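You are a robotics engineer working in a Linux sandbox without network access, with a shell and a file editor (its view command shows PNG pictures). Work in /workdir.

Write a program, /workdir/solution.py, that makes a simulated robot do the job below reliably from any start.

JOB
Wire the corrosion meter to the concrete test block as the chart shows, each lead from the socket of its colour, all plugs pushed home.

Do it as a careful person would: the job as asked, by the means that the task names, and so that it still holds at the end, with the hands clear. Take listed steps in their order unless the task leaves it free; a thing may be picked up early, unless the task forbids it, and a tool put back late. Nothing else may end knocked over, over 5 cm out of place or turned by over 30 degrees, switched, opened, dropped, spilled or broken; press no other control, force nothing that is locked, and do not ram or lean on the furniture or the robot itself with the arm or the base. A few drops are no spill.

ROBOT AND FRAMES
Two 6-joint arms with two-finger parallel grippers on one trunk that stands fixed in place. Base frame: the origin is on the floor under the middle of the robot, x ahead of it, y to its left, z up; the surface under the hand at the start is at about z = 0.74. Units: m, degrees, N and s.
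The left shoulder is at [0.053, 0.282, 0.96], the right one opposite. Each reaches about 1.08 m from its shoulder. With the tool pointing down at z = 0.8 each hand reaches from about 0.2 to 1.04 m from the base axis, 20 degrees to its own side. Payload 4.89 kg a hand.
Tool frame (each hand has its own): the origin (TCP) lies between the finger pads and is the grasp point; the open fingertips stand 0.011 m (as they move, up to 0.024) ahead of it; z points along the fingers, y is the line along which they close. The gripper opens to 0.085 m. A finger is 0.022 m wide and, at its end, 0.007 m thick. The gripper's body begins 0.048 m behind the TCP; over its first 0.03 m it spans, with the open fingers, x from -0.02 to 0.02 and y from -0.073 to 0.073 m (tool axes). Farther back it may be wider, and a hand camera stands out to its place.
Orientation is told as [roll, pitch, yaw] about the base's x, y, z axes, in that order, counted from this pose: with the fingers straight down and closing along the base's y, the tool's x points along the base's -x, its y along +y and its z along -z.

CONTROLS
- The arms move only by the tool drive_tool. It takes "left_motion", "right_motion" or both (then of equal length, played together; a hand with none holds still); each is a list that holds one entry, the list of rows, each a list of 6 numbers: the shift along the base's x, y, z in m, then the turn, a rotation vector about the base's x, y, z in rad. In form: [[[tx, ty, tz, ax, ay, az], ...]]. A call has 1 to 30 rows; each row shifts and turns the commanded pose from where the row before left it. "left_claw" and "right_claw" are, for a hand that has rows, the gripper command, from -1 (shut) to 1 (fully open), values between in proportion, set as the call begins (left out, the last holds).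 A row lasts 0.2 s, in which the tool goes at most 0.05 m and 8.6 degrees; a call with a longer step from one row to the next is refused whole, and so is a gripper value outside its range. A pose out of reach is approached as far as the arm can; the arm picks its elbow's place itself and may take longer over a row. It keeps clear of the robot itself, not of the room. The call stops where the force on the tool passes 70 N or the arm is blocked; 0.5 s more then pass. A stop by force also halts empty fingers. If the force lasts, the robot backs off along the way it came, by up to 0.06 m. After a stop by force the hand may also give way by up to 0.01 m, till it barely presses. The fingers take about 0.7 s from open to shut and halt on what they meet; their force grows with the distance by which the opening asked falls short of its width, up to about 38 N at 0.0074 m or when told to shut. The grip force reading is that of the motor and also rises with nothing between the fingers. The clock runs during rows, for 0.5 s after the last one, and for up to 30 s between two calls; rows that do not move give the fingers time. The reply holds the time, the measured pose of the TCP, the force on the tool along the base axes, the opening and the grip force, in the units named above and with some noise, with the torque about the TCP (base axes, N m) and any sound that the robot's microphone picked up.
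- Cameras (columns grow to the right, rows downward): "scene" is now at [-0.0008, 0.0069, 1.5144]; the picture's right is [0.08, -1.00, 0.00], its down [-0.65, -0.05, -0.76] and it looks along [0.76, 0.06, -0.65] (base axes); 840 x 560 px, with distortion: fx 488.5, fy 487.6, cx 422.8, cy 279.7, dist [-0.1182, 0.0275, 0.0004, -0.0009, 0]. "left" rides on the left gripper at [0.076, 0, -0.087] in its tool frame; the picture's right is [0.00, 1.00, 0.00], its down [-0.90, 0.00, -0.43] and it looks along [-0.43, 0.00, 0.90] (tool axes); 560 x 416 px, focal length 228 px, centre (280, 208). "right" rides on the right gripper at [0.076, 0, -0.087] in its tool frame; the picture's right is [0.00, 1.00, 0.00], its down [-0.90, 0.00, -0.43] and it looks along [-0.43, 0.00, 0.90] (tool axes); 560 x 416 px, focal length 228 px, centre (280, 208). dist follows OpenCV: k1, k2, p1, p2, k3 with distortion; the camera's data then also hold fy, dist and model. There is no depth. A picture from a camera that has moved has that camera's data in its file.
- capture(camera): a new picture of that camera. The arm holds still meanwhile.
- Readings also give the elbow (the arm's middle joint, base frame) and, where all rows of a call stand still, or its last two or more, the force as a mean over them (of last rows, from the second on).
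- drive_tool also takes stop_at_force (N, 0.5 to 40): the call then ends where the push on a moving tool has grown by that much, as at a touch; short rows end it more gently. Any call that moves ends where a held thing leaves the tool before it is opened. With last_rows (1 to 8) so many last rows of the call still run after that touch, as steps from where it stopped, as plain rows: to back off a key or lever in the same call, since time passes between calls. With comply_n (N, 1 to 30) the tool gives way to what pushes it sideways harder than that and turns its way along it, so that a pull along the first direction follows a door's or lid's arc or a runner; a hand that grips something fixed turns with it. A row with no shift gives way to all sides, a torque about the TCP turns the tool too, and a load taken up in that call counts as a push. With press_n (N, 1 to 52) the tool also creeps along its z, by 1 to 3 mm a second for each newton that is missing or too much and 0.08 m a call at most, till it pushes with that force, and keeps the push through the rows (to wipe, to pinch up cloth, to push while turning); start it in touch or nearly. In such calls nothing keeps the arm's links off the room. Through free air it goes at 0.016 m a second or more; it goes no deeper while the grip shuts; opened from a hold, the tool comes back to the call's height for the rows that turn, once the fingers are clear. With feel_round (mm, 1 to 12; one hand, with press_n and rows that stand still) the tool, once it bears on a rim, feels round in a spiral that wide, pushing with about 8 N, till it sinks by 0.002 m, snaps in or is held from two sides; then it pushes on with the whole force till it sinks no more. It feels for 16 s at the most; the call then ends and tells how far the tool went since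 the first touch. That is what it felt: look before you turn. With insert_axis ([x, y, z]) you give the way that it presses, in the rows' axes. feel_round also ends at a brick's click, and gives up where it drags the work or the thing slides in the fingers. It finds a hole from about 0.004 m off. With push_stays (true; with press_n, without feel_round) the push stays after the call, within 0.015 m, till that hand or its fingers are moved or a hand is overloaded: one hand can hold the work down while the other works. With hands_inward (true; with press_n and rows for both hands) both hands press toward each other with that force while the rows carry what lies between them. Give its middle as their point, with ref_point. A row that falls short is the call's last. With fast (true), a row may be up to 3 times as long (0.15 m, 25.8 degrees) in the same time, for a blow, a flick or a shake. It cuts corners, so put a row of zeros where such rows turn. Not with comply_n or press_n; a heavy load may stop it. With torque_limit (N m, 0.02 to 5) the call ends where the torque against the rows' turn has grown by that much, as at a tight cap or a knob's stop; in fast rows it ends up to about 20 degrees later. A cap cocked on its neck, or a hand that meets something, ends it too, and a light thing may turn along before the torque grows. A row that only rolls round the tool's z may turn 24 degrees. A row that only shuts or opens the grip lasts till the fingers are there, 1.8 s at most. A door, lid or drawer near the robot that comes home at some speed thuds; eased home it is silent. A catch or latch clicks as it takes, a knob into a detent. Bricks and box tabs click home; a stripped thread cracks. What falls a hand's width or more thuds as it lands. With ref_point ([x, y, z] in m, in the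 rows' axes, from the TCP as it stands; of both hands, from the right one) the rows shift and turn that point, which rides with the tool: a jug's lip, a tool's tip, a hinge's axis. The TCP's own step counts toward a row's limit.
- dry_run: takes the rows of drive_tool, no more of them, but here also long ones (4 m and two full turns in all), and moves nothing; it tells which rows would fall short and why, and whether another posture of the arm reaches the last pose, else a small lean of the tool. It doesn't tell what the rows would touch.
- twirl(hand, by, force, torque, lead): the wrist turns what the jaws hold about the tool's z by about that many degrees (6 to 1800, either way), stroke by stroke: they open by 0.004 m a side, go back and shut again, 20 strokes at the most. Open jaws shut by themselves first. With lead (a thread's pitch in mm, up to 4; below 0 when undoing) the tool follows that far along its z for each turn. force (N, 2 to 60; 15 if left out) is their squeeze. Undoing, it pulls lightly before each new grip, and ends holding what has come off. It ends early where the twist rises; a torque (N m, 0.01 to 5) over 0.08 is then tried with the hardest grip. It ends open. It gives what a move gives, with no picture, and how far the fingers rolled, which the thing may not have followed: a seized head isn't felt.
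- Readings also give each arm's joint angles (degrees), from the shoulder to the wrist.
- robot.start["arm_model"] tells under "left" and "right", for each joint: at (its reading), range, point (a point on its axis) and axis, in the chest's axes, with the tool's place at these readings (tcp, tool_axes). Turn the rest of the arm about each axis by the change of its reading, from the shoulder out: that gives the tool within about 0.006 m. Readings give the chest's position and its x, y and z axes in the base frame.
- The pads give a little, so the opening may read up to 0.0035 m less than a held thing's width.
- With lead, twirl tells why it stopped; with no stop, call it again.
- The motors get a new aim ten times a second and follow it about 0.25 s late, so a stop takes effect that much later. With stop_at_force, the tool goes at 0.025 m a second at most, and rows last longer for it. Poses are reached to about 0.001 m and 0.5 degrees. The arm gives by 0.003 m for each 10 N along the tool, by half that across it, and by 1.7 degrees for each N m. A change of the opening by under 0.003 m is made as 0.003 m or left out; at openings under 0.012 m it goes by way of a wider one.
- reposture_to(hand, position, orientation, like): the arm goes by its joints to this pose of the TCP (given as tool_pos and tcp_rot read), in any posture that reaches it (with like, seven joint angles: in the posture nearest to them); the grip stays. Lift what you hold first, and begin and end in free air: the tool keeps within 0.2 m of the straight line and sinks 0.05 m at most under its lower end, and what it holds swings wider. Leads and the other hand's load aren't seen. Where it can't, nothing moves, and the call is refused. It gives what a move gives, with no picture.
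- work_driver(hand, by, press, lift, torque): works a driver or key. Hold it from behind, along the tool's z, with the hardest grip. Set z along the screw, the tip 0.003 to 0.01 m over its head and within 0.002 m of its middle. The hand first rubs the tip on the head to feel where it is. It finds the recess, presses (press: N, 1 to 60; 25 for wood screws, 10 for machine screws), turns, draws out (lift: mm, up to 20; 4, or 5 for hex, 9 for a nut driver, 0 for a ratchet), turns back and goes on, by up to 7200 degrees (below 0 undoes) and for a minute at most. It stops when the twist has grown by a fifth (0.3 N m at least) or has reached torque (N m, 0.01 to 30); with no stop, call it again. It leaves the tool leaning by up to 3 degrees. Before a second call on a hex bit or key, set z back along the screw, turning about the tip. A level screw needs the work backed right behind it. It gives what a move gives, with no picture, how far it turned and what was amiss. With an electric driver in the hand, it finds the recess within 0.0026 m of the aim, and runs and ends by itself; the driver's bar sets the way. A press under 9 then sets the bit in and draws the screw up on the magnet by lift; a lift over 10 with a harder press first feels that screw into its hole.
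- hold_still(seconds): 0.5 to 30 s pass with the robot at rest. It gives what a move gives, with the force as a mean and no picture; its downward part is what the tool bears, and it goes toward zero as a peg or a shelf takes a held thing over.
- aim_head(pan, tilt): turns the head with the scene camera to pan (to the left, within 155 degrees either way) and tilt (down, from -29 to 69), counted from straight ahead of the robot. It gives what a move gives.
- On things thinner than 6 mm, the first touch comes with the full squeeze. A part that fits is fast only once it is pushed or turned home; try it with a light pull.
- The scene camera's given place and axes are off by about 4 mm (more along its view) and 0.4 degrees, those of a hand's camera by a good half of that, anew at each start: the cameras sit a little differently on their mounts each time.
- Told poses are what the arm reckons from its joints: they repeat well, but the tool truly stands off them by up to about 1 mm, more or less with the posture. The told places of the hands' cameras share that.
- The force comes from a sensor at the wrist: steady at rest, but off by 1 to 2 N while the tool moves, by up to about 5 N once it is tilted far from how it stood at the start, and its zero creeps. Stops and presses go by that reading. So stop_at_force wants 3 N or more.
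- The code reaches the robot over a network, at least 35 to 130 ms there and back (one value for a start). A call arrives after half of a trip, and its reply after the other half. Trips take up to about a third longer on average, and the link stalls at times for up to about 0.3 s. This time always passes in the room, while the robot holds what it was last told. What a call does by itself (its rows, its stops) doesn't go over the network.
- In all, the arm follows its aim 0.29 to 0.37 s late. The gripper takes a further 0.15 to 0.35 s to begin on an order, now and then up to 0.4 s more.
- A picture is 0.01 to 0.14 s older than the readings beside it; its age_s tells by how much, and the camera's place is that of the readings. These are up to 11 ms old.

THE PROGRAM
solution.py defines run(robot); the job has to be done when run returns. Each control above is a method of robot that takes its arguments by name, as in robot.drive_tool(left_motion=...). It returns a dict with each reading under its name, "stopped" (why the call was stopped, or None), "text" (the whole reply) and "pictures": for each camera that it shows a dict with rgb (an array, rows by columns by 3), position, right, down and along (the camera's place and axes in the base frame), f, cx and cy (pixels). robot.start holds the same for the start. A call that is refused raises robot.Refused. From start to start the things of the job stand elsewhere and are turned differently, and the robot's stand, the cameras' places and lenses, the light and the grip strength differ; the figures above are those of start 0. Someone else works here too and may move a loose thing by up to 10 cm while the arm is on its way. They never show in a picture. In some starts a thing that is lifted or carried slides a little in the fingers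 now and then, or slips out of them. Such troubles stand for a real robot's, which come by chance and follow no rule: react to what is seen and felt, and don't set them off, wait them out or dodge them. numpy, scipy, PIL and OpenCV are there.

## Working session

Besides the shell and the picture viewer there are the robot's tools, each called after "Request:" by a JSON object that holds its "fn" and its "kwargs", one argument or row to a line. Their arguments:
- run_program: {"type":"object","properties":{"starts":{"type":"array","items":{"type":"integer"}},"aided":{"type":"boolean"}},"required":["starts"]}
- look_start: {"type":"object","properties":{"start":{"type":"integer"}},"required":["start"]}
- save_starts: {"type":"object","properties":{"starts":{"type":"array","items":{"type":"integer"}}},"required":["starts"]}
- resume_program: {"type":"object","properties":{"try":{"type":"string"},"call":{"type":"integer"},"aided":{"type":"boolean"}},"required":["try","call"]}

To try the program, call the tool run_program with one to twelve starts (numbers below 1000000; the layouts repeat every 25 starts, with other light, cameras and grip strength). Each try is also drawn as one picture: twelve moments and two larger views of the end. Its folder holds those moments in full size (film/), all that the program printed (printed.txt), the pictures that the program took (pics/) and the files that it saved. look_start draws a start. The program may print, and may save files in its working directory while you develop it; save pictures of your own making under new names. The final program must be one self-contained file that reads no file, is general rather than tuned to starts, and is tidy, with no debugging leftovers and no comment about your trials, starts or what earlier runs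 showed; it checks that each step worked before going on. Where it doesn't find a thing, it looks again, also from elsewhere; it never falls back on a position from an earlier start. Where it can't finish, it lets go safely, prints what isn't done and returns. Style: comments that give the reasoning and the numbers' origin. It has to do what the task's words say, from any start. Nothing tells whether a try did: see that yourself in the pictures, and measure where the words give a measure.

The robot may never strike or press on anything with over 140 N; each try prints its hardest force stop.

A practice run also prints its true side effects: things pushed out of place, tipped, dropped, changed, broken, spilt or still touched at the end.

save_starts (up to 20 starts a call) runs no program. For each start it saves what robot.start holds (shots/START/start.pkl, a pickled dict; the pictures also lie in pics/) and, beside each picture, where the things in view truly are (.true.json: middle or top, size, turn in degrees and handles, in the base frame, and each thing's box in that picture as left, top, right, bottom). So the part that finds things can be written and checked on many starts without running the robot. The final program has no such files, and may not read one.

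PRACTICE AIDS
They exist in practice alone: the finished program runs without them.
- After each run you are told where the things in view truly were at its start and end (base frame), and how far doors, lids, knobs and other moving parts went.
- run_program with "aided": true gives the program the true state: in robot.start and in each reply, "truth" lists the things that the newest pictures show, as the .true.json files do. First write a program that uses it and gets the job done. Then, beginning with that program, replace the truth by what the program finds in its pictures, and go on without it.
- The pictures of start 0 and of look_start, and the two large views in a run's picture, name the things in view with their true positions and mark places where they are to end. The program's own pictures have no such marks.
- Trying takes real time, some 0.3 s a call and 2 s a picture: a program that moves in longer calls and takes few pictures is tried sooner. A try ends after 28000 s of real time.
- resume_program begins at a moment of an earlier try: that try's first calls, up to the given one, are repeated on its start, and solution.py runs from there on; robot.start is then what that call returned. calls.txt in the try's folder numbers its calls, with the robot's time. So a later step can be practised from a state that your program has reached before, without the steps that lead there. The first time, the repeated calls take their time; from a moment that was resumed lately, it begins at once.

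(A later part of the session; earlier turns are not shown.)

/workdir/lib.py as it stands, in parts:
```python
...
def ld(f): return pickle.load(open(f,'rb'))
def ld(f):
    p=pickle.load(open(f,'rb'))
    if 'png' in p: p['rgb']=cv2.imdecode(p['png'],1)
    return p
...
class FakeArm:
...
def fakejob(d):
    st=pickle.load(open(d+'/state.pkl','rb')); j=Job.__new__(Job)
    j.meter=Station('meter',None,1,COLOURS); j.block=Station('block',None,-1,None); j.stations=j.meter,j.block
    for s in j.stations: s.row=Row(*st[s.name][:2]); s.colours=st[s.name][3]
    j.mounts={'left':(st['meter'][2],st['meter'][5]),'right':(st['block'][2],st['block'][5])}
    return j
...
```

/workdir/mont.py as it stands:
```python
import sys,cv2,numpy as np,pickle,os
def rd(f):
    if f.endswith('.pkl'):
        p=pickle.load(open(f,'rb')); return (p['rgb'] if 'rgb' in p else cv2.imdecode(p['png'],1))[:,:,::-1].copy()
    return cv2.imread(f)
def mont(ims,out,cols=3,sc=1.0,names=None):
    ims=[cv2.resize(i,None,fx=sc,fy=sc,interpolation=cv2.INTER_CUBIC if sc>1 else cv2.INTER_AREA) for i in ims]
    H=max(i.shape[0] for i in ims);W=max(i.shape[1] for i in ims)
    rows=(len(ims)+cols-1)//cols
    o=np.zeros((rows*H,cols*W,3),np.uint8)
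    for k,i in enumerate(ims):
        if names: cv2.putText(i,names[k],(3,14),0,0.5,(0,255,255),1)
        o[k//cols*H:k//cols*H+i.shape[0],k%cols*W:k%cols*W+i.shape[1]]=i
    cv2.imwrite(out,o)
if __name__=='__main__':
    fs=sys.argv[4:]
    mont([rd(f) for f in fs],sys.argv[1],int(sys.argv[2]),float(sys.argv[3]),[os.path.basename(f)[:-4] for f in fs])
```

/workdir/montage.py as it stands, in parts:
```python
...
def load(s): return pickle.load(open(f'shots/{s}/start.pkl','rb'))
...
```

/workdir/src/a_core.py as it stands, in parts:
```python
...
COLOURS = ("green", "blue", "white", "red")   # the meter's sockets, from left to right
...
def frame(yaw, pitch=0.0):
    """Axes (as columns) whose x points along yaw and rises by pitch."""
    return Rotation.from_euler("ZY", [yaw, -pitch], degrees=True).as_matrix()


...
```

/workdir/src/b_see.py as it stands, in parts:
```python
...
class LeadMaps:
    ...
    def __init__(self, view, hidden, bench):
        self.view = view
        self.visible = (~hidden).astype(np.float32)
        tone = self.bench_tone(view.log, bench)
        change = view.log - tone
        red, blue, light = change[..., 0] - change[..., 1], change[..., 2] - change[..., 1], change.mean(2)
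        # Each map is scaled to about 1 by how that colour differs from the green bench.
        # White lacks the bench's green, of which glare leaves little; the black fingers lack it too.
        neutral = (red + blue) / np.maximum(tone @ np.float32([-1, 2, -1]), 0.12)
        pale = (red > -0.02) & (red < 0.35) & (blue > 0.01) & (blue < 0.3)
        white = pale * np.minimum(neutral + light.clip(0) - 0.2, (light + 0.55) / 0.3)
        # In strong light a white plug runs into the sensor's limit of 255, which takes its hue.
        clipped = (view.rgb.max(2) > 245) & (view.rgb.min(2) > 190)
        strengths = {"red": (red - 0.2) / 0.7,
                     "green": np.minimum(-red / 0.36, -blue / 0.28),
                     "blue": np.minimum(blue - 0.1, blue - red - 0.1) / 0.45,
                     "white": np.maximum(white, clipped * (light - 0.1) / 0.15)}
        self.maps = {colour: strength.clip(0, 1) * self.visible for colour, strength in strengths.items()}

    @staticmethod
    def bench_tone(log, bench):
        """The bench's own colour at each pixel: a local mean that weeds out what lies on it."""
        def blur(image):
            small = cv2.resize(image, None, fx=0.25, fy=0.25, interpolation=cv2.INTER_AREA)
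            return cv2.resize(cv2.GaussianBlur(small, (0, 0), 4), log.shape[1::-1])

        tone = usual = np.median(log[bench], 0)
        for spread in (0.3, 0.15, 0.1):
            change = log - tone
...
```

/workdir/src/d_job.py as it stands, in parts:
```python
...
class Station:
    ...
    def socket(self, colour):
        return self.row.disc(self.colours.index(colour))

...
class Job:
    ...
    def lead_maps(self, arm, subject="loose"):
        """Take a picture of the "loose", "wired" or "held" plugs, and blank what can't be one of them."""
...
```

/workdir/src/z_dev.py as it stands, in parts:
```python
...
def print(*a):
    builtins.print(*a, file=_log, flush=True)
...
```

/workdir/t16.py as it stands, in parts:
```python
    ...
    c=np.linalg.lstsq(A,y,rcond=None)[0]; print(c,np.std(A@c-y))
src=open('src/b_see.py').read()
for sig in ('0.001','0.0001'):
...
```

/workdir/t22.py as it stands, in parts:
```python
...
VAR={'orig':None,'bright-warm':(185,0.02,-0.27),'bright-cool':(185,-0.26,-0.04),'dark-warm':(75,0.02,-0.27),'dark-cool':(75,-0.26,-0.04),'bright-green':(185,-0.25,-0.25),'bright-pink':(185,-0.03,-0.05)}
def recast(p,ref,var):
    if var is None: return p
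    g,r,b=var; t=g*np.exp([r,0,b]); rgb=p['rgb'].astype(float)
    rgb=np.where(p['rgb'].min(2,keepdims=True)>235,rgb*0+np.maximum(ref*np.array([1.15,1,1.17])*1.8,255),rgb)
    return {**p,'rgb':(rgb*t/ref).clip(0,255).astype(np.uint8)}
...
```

```bash
cd /workdir && python3 - <<'E'
s=open('src/b_see.py').read()
i=s.index('        white = pale *'); j=s.index('    @staticmethod\n    def bench_tone')
s=s[:i]+'''        strengths = {"red": (red - 0.2) / 0.7,
                     "green": np.minimum(-red / 0.36, -blue / 0.28),
                     "blue": np.minimum(blue - 0.1, blue - red - 0.1) / 0.45,
                     "white": pale * np.minimum(neutral + light.clip(0) - 0.2, (light + 0.55) / 0.3)}
        # In strong light a white plug runs into the sensor's limit of 255, which falsifies its hue.
        clipped = (view.rgb.max(2) > 245) & (view.rgb.min(2) > 190) & (light > 0.15)
        self.maps = {colour: np.where(clipped, colour == "white", strength.clip(0, 1)) * self.visible
                     for colour, strength in strengths.items()}

'''+s[j:]
open('src/b_see.py','w').write(s)
E
sed -i "s/^def recast/if len(sys.argv)>2: VAR={k:VAR[k] for k in sys.argv[2].split(',')}\ndef recast/" t22.py; export OMP_NUM_THREADS=1; time python3 t22.py 'runs/012*' orig,bright-warm,bright-pink; python3 -c "
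import pickle
for r in pickle.load(open('v/t22.pkl','rb')):
    if r[3]<0.7 and r[2]=='white' or r[4]>0.5: print(r)"
```

```text
orig survey green: miss 0/24 fp 0 | blue: miss 0/24 fp 0 | white: miss 0/24 fp 0 | red: miss 0/24 fp 0 |
orig approach green: miss 0/5 fp 0 | blue: miss 0/18 fp 0 | white: miss 0/20 fp 0 | red: miss 0/29 fp 0 |
bright-warm survey green: miss 0/24 fp 0 | blue: miss 0/24 fp 0 | white: miss 0/24 fp 0 | red: miss 0/24 fp 0 |
bright-warm approach green: miss 0/5 fp 0 | blue: miss 0/18 fp 0 | white: miss 0/20 fp 0 | red: miss 0/29 fp 0 |
bright-pink survey green: miss 0/24 fp 0 | blue: miss 0/24 fp 0 | white: miss 1/24 fp 2 | red: miss 0/24 fp 1 |
bright-pink approach green: miss 0/5 fp 0 | blue: miss 0/18 fp 0 | white: miss 3/20 fp 0 | red: miss 0/29 fp 0 |
('orig', 'runs/012_start1011/shot013_left_survey.pkl', 'blue', np.float32(0.9800774), np.float32(0.51546055))
('bright-warm', 'runs/012_start1011/shot013_left_survey.pkl', 'blue', np.float32(0.981744), np.float32(0.51609844))
('bright-pink', 'runs/012_start1011/shot013_left_survey.pkl', 'blue', np.float32(0.89774555), np.float32(0.5318484))
('bright-pink', 'runs/012_start1011/shot013_left_survey.pkl', 'white', np.float32(0.88952374), np.float32(0.5238994))
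('bright-pink', 'runs/012_start2014/shot021_left_approach.pkl', 'white', 0, 0)
('bright-pink', 'runs/012_start21/shot014_right_survey.pkl', 'white', np.float32(1.0), np.float32(0.5256839))
('bright-pink', 'runs/012_start24/shot036_left_approach.pkl', 'white', 0, 0)
('bright-pink', 'runs/012_start4002/shot013_left_survey.pkl', 'white', 0, 0)
('bright-pink', 'runs/012_start4002/shot014_right_survey.pkl', 'blue', np.float32(0.9919773), np.float32(0.51978403))
('bright-pink', 'runs/012_start4002/shot030_left_approach.pkl', 'white', 0, 0)
('bright-pink', 'runs/012_start5003/shot013_left_survey.pkl', 'white', np.float32(0.9774743), np.float32(0.517884))
('orig', 'runs/012_start6005/shot013_left_survey.pkl', 'green', np.float32(0.98054534), np.float32(0.5230164))
('bright-warm', 'runs/012_start6005/shot013_left_survey.pkl', 'green', np.float32(0.97733396), np.float32(0.5078623))
('bright-pink', 'runs/012_start6005/shot013_left_survey.pkl', 'green', np.float32(0.97640604), np.float32(0.5062567))
('bright-pink', 'runs/012_start6005/shot014_right_survey.pkl', 'white', np.float32(0.9718842), np.float32(0.56355697))
('bright-pink', 'runs/012_start7006/shot013_left_survey.pkl', 'red', np.float32(0.99356335), np.float32(0.5036746))
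('bright-pink', 'runs/012_start7006/shot014_right_survey.pkl', 'red', np.float32(0.9974698), np.float32(0.57191193))
('bright-pink', 'runs/012_start9008/shot013_left_survey.pkl', 'white', np.float32(0.8994267), np.float32(0.5593518))
real	2m31.317s
user	4m46.513s
sys	0m3.543s
```

```bash
cd /workdir && python3 - <<'E'
from lib import *
for d,ns in (('runs/012_start21',(66,67)),('runs/012_start24',(64,66))):
  for n in ns:
    p=ld(glob.glob(f'{d}/shot{n:03d}*')[0]); print(d,n,[x['centre'] for x in p['truth'] if x['name']=='banana plug'])
E
d=runs/012_start21; e=runs/012_start24; python3 mont.py v/a.png 3 1.0 $d/shot063*.pkl $d/shot066*.pkl $d/shot067*.pkl $e/shot064*.pkl runs/012_start9008/shot04[01]*.pkl; grep -A14 'wire white meter' runs/012_start9008/log.txt | head -16
```

```text
runs/012_start21 66 [[0.808, 0.16, 0.79], [0.808, -0.26, 0.79], [0.808, 0.11, 0.79], [0.808, -0.31, 0.79], [0.808, 0.06, 0.79], [0.808, -0.16, 0.79], [0.808, 0.01, 0.79], [0.808, -0.21, 0.79]]
runs/012_start21 67 [[0.808, 0.16, 0.79], [0.808, -0.26, 0.79], [0.808, 0.11, 0.79], [0.808, -0.31, 0.79], [0.808, 0.06, 0.79], [0.808, -0.16, 0.79], [0.808, 0.01, 0.79], [0.808, -0.21, 0.79]]
runs/012_start24 64 [[0.808, 0.16, 0.79], [0.808, -0.26, 0.79], [0.808, 0.11, 0.79], [0.808, -0.31, 0.79], [0.808, 0.06, 0.79], [0.808, -0.16, 0.79], [0.808, 0.01, 0.79], [0.808, -0.21, 0.79]]
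runs/012_start24 66 [[0.808, 0.16, 0.79], [0.808, -0.26, 0.79], [0.808, 0.11, 0.79], [0.808, -0.31, 0.79], [0.808, 0.06, 0.79], [0.808, -0.16, 0.79], [0.808, 0.01, 0.79], [0.808, -0.21, 0.79]]
[37][38]wire white meter [0.645 0.15 ] 91 s0.87  of 5
[39]   hover [0.6461 0.1517] 91 s0.85 
   short 0.0008 width 0.0135
[40]   hold [ 1.4 -0.7 -0.7  9. ] [ 1.2 -0.7  0.4  2.6] s0.67  
[41]   probe True [ 2.3 -0.2  1. ] [-3.8  1.5  0.7]
   push 20 False [ 2.5 -0.6  0.7] [-1.1  0.7  0.4]
   push 28 False [ 2.8 -0.1  0.6] [-2.3 -0.1 -0.3]
   push 34 False [ 3.6 -0.7  0.3] [-1.8  0.5  0.8]
   push 40 False [11.  -0.6 -4.3] [ 0.4  0.1 -0.2]
[42]   hold [ -9.5   0.1  -4.9 -16.2] s0.68 no pin
   hold [ -9.5   0.1  -4.9 -16.2] [ -9.5   0.1  -4.9 -16.2] s0.68 MOVED 
[43][44]wire white meter [0.653 0.16 ] 73 s0.99  of 5
[45]   hover [0.6536 0.1596] 73 s0.95 
   short 0.0001 width 0.0129
[46]   hold [ 1.8 -0.6 -1.8  4.8] [ 0.4 -0.6  0.1 -1.5] s0.47  
[47]   probe True [ 3.2 -0.5  0.1] [-0.5  0.4 -0.4]
```

View /workdir/v/a.png

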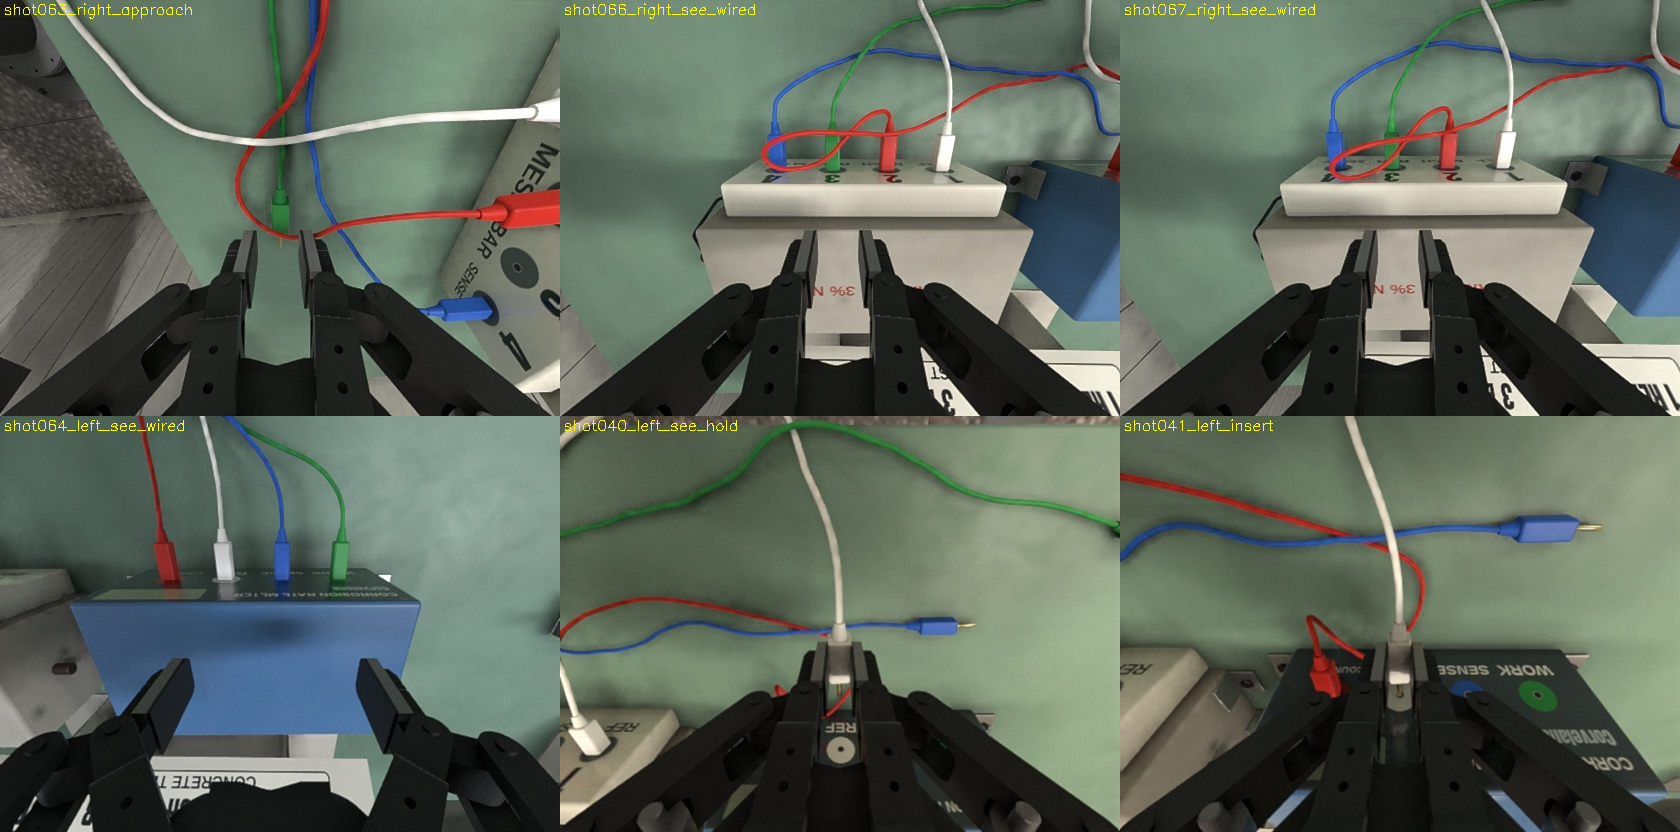

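```bash
cd /workdir && cat > t23.py <<'E'
from lib import *
import re
R=[]
for d in sorted(sum([glob.glob(a) for a in sys.argv[1:]],[])):
    j=fakejob(d); t=open(d+'/log.txt').read()
    for blk in re.split(r'(?=(?:wire|move|tug) (?:green|blue|white|red) (?:meter|block))',t)[1:]:
        w=blk.split()
        if w[0]!='wire' or not re.search(r'push \d+ True',blk): continue
        st=getattr(j,w[2]); m=re.search(r'\[\s*(\S+)\s+(\S+?)\s*\]',blk); start=np.array([float(m[1]),float(m[2]),0.746])
        ns=re.findall(r'\[(\d+)\]',blk.split('\n')[-1])
        fs=[f for n in ns for f in glob.glob(f"{d}/shot{int(n):03d}_{'left' if st is j.meter else 'right'}_survey.pkl")]
        if not fs: continue
        p=ld(fs[0]); mm=j.lead_maps(FakeArm(p,j.mounts[p['side']]))
        mask=cv2.morphologyEx((mm.maps[w[1]]>0.6).astype(np.uint8),cv2.MORPH_OPEN,np.ones((2,2),np.uint8))>0
        rays=mm.view.rays()[mask]; P=mm.view.place+rays*(0.755-mm.view.place[2])/rays[:,2:]
        L=(P-st.socket(w[1]))@frame(st.row.yaw); L=L[(L[:,0]<-0.02)&(L[:,0]>-0.24)&(L[:,1]*st.outward<0.2)]
        o=np.sort(L[:,1]*st.outward)[-6]; x=L[np.argsort(L[:,1]*st.outward)[-6],0]; s=(start-st.socket(w[1]))
        R.append((w[1],w[2],round(s[0],2),round(s[1]*st.outward,2),round(o,3),round(x,2)))
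for c in COLOURS:
    for s in ('meter','block'):
        print(c,s,' '.join(f"({r[2]:.2f},{r[3]:.2f}):{r[4]*1000:.0f}" for r in sorted(R,key=lambda r:r[3]) if r[:2]==(c,s)))
E
python3 t23.py 'runs/012*' 'runs/011*'
```

```text
green meter (-0.15,-0.05):1 (-0.16,-0.05):1 (-0.10,0.04):1 (-0.10,0.04):2 (-0.18,0.12):2 (-0.11,0.13):15 (-0.12,0.13):23 (-0.11,0.13):4 (-0.12,0.14):2 (-0.09,0.14):3 (-0.12,0.14):2 (-0.09,0.14):6 (-0.16,0.15):2 (-0.16,0.16):2 (-0.09,0.17):3
green block (-0.22,-0.00):-7 (-0.22,0.00):-8 (-0.17,0.01):-7 (-0.17,0.01):-8 (-0.12,0.01):-8 (-0.15,0.02):-8 (-0.14,0.11):-7 (-0.14,0.11):-7 (-0.15,0.15):15 (-0.14,0.17):20 (-0.08,0.19):47 (-0.05,0.20):40 (-0.07,0.20):43
blue meter (-0.10,0.06):-5 (-0.18,0.11):-3 (-0.10,0.11):-5 (-0.15,0.16):-3 (-0.04,0.18):3 (-0.10,0.18):32 (-0.06,0.19):1 (-0.11,0.19):21 (-0.05,0.19):-0 (-0.15,0.20):-4 (-0.05,0.20):1 (-0.05,0.22):-1 (-0.11,0.22):58 (-0.05,0.22):5 (-0.18,0.23):1 (-0.05,0.24):7 (-0.05,0.24):14
blue block (-0.14,-0.08):-1 (-0.10,-0.07):-1 (-0.11,-0.07):-3 (-0.14,-0.07):-2 (-0.10,-0.06):-2 (-0.12,-0.04):-0 (-0.10,-0.04):-1 (-0.13,-0.04):-2 (-0.11,-0.03):-1 (-0.16,-0.03):-2 (-0.18,-0.01):-2 (-0.11,0.02):-2 (-0.12,0.02):-2 (-0.13,0.06):-1 (-0.09,0.12):-1
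white meter (-0.21,0.07):-10 (-0.18,0.09):36 (-0.18,0.10):-9 (-0.20,0.11):177 (-0.21,0.12):-9 (-0.21,0.12):-9 (-0.19,0.13):68 (-0.18,0.13):-9 (-0.19,0.13):-11 (-0.17,0.15):-10 (-0.16,0.16):-10 (-0.14,0.16):-10 (-0.21,0.19):-10 (-0.22,0.20):-9 (-0.19,0.21):8 (-0.15,0.24):22 (-0.15,0.24):23 (-0.22,0.26):16 (-0.17,0.29):134 (-0.17,0.29):37
white block (-0.20,0.06):-16 (-0.20,0.06):22 (-0.21,0.09):-15 (-0.21,0.09):-22 (-0.19,0.12):-15 (-0.19,0.12):-15 (-0.19,0.14):-13 (-0.21,0.16):98 (-0.21,0.19):4 (-0.18,0.19):38 (-0.19,0.21):23 (-0.16,0.22):49 (-0.16,0.23):75 (-0.18,0.23):15 (-0.18,0.24):24 (-0.18,0.24):23 (-0.22,0.24):16 (-0.18,0.27):43 (-0.22,0.27):19 (-0.11,0.28):92
red meter (-0.10,0.11):17 (-0.10,0.11):-14 (-0.10,0.11):16 (-0.10,0.11):-16 (-0.16,0.12):30 (-0.10,0.12):-16 (-0.10,0.12):-15 (-0.08,0.14):-7 (-0.08,0.14):-16 (-0.10,0.15):-16 (-0.10,0.17):40 (-0.10,0.17):-11 (-0.12,0.17):40 (-0.13,0.20):13 (-0.13,0.20):62 (-0.13,0.21):5 (-0.13,0.25):73 (-0.11,0.25):50 (-0.06,0.29):40 (-0.06,0.32):99
red block (-0.09,0.03):-14 (-0.11,0.06):-12 (-0.09,0.11):4 (-0.11,0.11):-10 (-0.10,0.14):-7 (-0.17,0.14):22 (-0.17,0.15):12 (-0.09,0.18):10 (-0.11,0.18):12 (-0.10,0.19):3 (-0.13,0.20):18 (-0.11,0.20):35 (-0.07,0.21):31 (-0.06,0.21):66 (-0.08,0.21):34 (-0.06,0.21):63 (-0.09,0.22):24 (-0.10,0.22):17 (-0.05,0.24):47 (-0.06,0.24):49
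```

```bash
cd /workdir && wc -l src/*.py && cat build.sh && cat src/a_core.py src/c_arm.py
```

```text
   83 src/a_core.py
  376 src/b_see.py
   96 src/c_arm.py
  613 src/d_job.py
   35 src/z_dev.py
 1203 total
#!/bin/bash
cd /workdir
if [ "$1" = final ]; then cat src/[a-d]_*.py | grep -v '#DEV' > solution.py; else cat src/[a-d]_*.py src/z_dev.py > solution.py; fi
python3 -c "import ast;ast.parse(open('/workdir/solution.py').read())" && wc -l solution.py
"""Wire the corrosion meter to the concrete test block as the chart shows.

The left hand serves the meter and the right hand the block. Only the hand cameras are
used: they see the small parts from near by, and the arms never block them.
Lengths are in m, angles in degrees and forces in N.
"""
from collections import Counter
from dataclasses import dataclass
from itertools import permutations

import cv2
import numpy as np
from scipy.optimize import least_squares
from scipy.spatial.transform import Rotation
from scipy.special import expit

UP = np.array([0.0, 0.0, 1.0])

# The bench and the two panels. The sizes of all parts are measured from pictures of them.
BENCH = 0.74            # height of the bench top
BENCH_FRONT = 0.25      # from the panels' faces to the bench's front edge
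SOCKET_HEIGHT = 0.05    # above the bench
SOCKET_PITCH = 0.05
DISC_RADIUS = 0.0125    # of the coloured disc round a socket
CASE = np.array([[0.0, -0.125, -SOCKET_HEIGHT], [0.15, 0.125, 0.062]])  # either device, from its row's middle
BENCH_TOP = np.array([[0.004 - BENCH_FRONT, -0.8, -SOCKET_HEIGHT - 0.001], [0.1, 0.5, -SOCKET_HEIGHT]])  # from the meter's
COLOURS = ("green", "blue", "white", "red")   # the meter's sockets, from left to right

# The chart's four terminal dots, and the piece of each line that rises straight from its dot.
CHART_HEIGHT = 0.158
CHART_PITCH = 0.084
CHART_DOT = 0.011
CHART_STUB = (0.016, 0.018, 0.020)

# A plug, along its axis from the middle of its square body.
BODY_LENGTH = 0.032
BODY_WIDTH = 0.013
PIN_TIP = 0.034
RELIEF_END = -0.026
CORD_WIDTH = 0.004
SQUEEZED_CORD = 0.0025  # as the opening reads, since cord and pads give
LYING = BENCH + BODY_WIDTH / 2

# The gripper.
OPEN = 0.085
FINGERTIP = 0.0235      # ahead of the TCP while the fingers are nearly shut
FINGER_WIDTH = 0.022
FINGER_THICKNESS = 0.007


def unit(vectors):
    return vectors / np.linalg.norm(vectors, axis=-1, keepdims=True)


def distance(point, other):
    return np.linalg.norm(point - other, axis=-1)


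def heading(yaw):
    return np.array([np.cos(np.radians(yaw)), np.sin(np.radians(yaw)), 0.0])


def wrap(angle):
    return (angle + 180) % 360 - 180


def frame(yaw, pitch=0.0):
    """Axes (as columns) whose x points along yaw and rises by pitch."""
    return Rotation.from_euler("ZY", [yaw, -pitch], degrees=True).as_matrix()


FINGERS_DOWN = np.diag([-1.0, 1.0, -1.0])


def tool_axes(yaw, tilt):
    """The tool facing along yaw, its camera behind it and its fingers tilted forward."""
    return frame(yaw, tilt) @ FINGERS_DOWN


def box_corners(low, high):
    return np.array(np.meshgrid(*zip(low, high))).reshape(3, -1).T


# ---------------------------------------------------------------- arms

STILL = [0.0] * 6
TURN_LEVER = 0.29       # weighs a turn against a shift: 8 degrees count as 0.04 m, each 80 to 93 % of a row's limit
SNAG = 8                # dragging a free lead takes under 3 N, and the force reading is off by up to 2 N


class Arm:
    """One arm with its gripper and camera. Rows are steps from the commanded pose, which aim follows."""

    def __init__(self, robot, side):
        self.robot, self.side, self.reply = robot, side, robot.start
        self.aim = position, axes = self.pose
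        self.camera = (robot.start["pictures"][side]["position"] - position) @ axes
        self.mount = np.zeros(6)
        self.snapped = False

    @property
    def pose(self):
        turn = Rotation.from_euler("xyz", self.reply[f"{self.side}_tcp_rot"], degrees=True)
        return np.array(self.reply[f"{self.side}_tool_pos"]), turn.as_matrix() @ FINGERS_DOWN

    @property
    def width(self):
        return self.reply[f"{self.side}_width"]

    @property
    def force(self):
        return np.array(self.reply[f"{self.side}_wrist_force"])

    def holds(self, width):
        """Whether the fingers stand that far apart; a cord caught beside a plug adds 2 mm or more."""
        return abs(self.width - width) < 0.0018

    def at(self, position, axes, distance, angle):
        reached, reached_axes = self.pose
        turn = Rotation.from_matrix(axes @ reached_axes.T).magnitude()
        return np.linalg.norm(reached - position) < distance and np.degrees(turn) < angle

    def drive(self, rows, opening=None, **options):
        if opening is not None:
            options[f"{self.side}_claw"] = 2 * min(opening / OPEN, 1) - 1
        self.reply = self.robot.drive_tool(**{f"{self.side}_motion": [rows]}, **options)
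        self.snapped |= "heard: snap" in self.reply["text"]

    def grip(self, opening):
        self.drive([STILL], opening)

    def way_to(self, position, axes):
        """The shift and the turn from the aim to a pose, both in m."""
        turn = Rotation.from_matrix(axes @ self.aim[1].T).as_rotvec()
        return np.array([position - self.aim[0], TURN_LEVER * turn])

    def move(self, position, axes=None, step=0.04, **options):
        """Go straight to a pose; False if the arm was stopped or fell short."""
        start, start_axes = self.aim
        axes = start_axes if axes is None else axes
        way = self.way_to(position, axes)
        shift, turn = way[0], way[1] / TURN_LEVER
        # A call has 30 rows at most, and the last one lets the arm settle.
        count = int(np.clip(np.ceil(np.linalg.norm(way, axis=1).max() / step), 1, 29))
        self.drive([(np.r_[shift, turn] / count).tolist()] * count + [STILL], **options)
        stopped = self.reply["stopped"] or ""
        if "lies on the row's line" in stopped and way.any():
            # After a touch the commanded pose lies on the same line, as far along as the tool got.
            share = np.clip(np.vdot(self.way_to(*self.pose), way) / np.vdot(way, way), 0, 1)
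            self.aim = start + share * shift, Rotation.from_rotvec(share * turn).as_matrix() @ start_axes
            return False
        arrived = not stopped and "out of reach" not in self.reply["text"] and self.at(position, axes, 0.006, 5)
        # A touch also turns the commanded pose by as much as the wrist gave. That shows once the
        # load is off, as the arm then stands within 1 mm and 0.5 degrees of it.
        drifted = np.linalg.norm(self.force) < 5 and not self.at(position, axes, 0.0015, 0.6)
        self.aim = (position, axes) if arrived and not drifted else self.pose
        return arrived

    def shift(self, by, **options):
        return self.move(self.aim[0] + by, **options)

    def carry(self, position, axes=None):
        """Move a held lead; stops as soon as it, or a cord caught with it, pulls."""
        return self.move(position, axes, step=0.015, stop_at_force=SNAG)

    def move_exactly(self, position, axes, **options):
        """Move, then take out what is left between the commanded and the measured pose."""
        if self.move(position, axes, **options) and not self.at(position, axes, 0.0005, 0.4):
            self.aim = self.pose
            self.move(position, axes)

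    def look(self):
        picture = self.robot.capture(camera=self.side)["pictures"][self.side]
        # The camera's told place and the tool's differ by up to 1 mm with the posture. Reckoned
        # from the tool, whatever is seen lies in the same frame as the hand that is to reach it.
        position, axes = self.pose
        return View({**picture, "position": position + axes @ self.camera}, self.mount)
```

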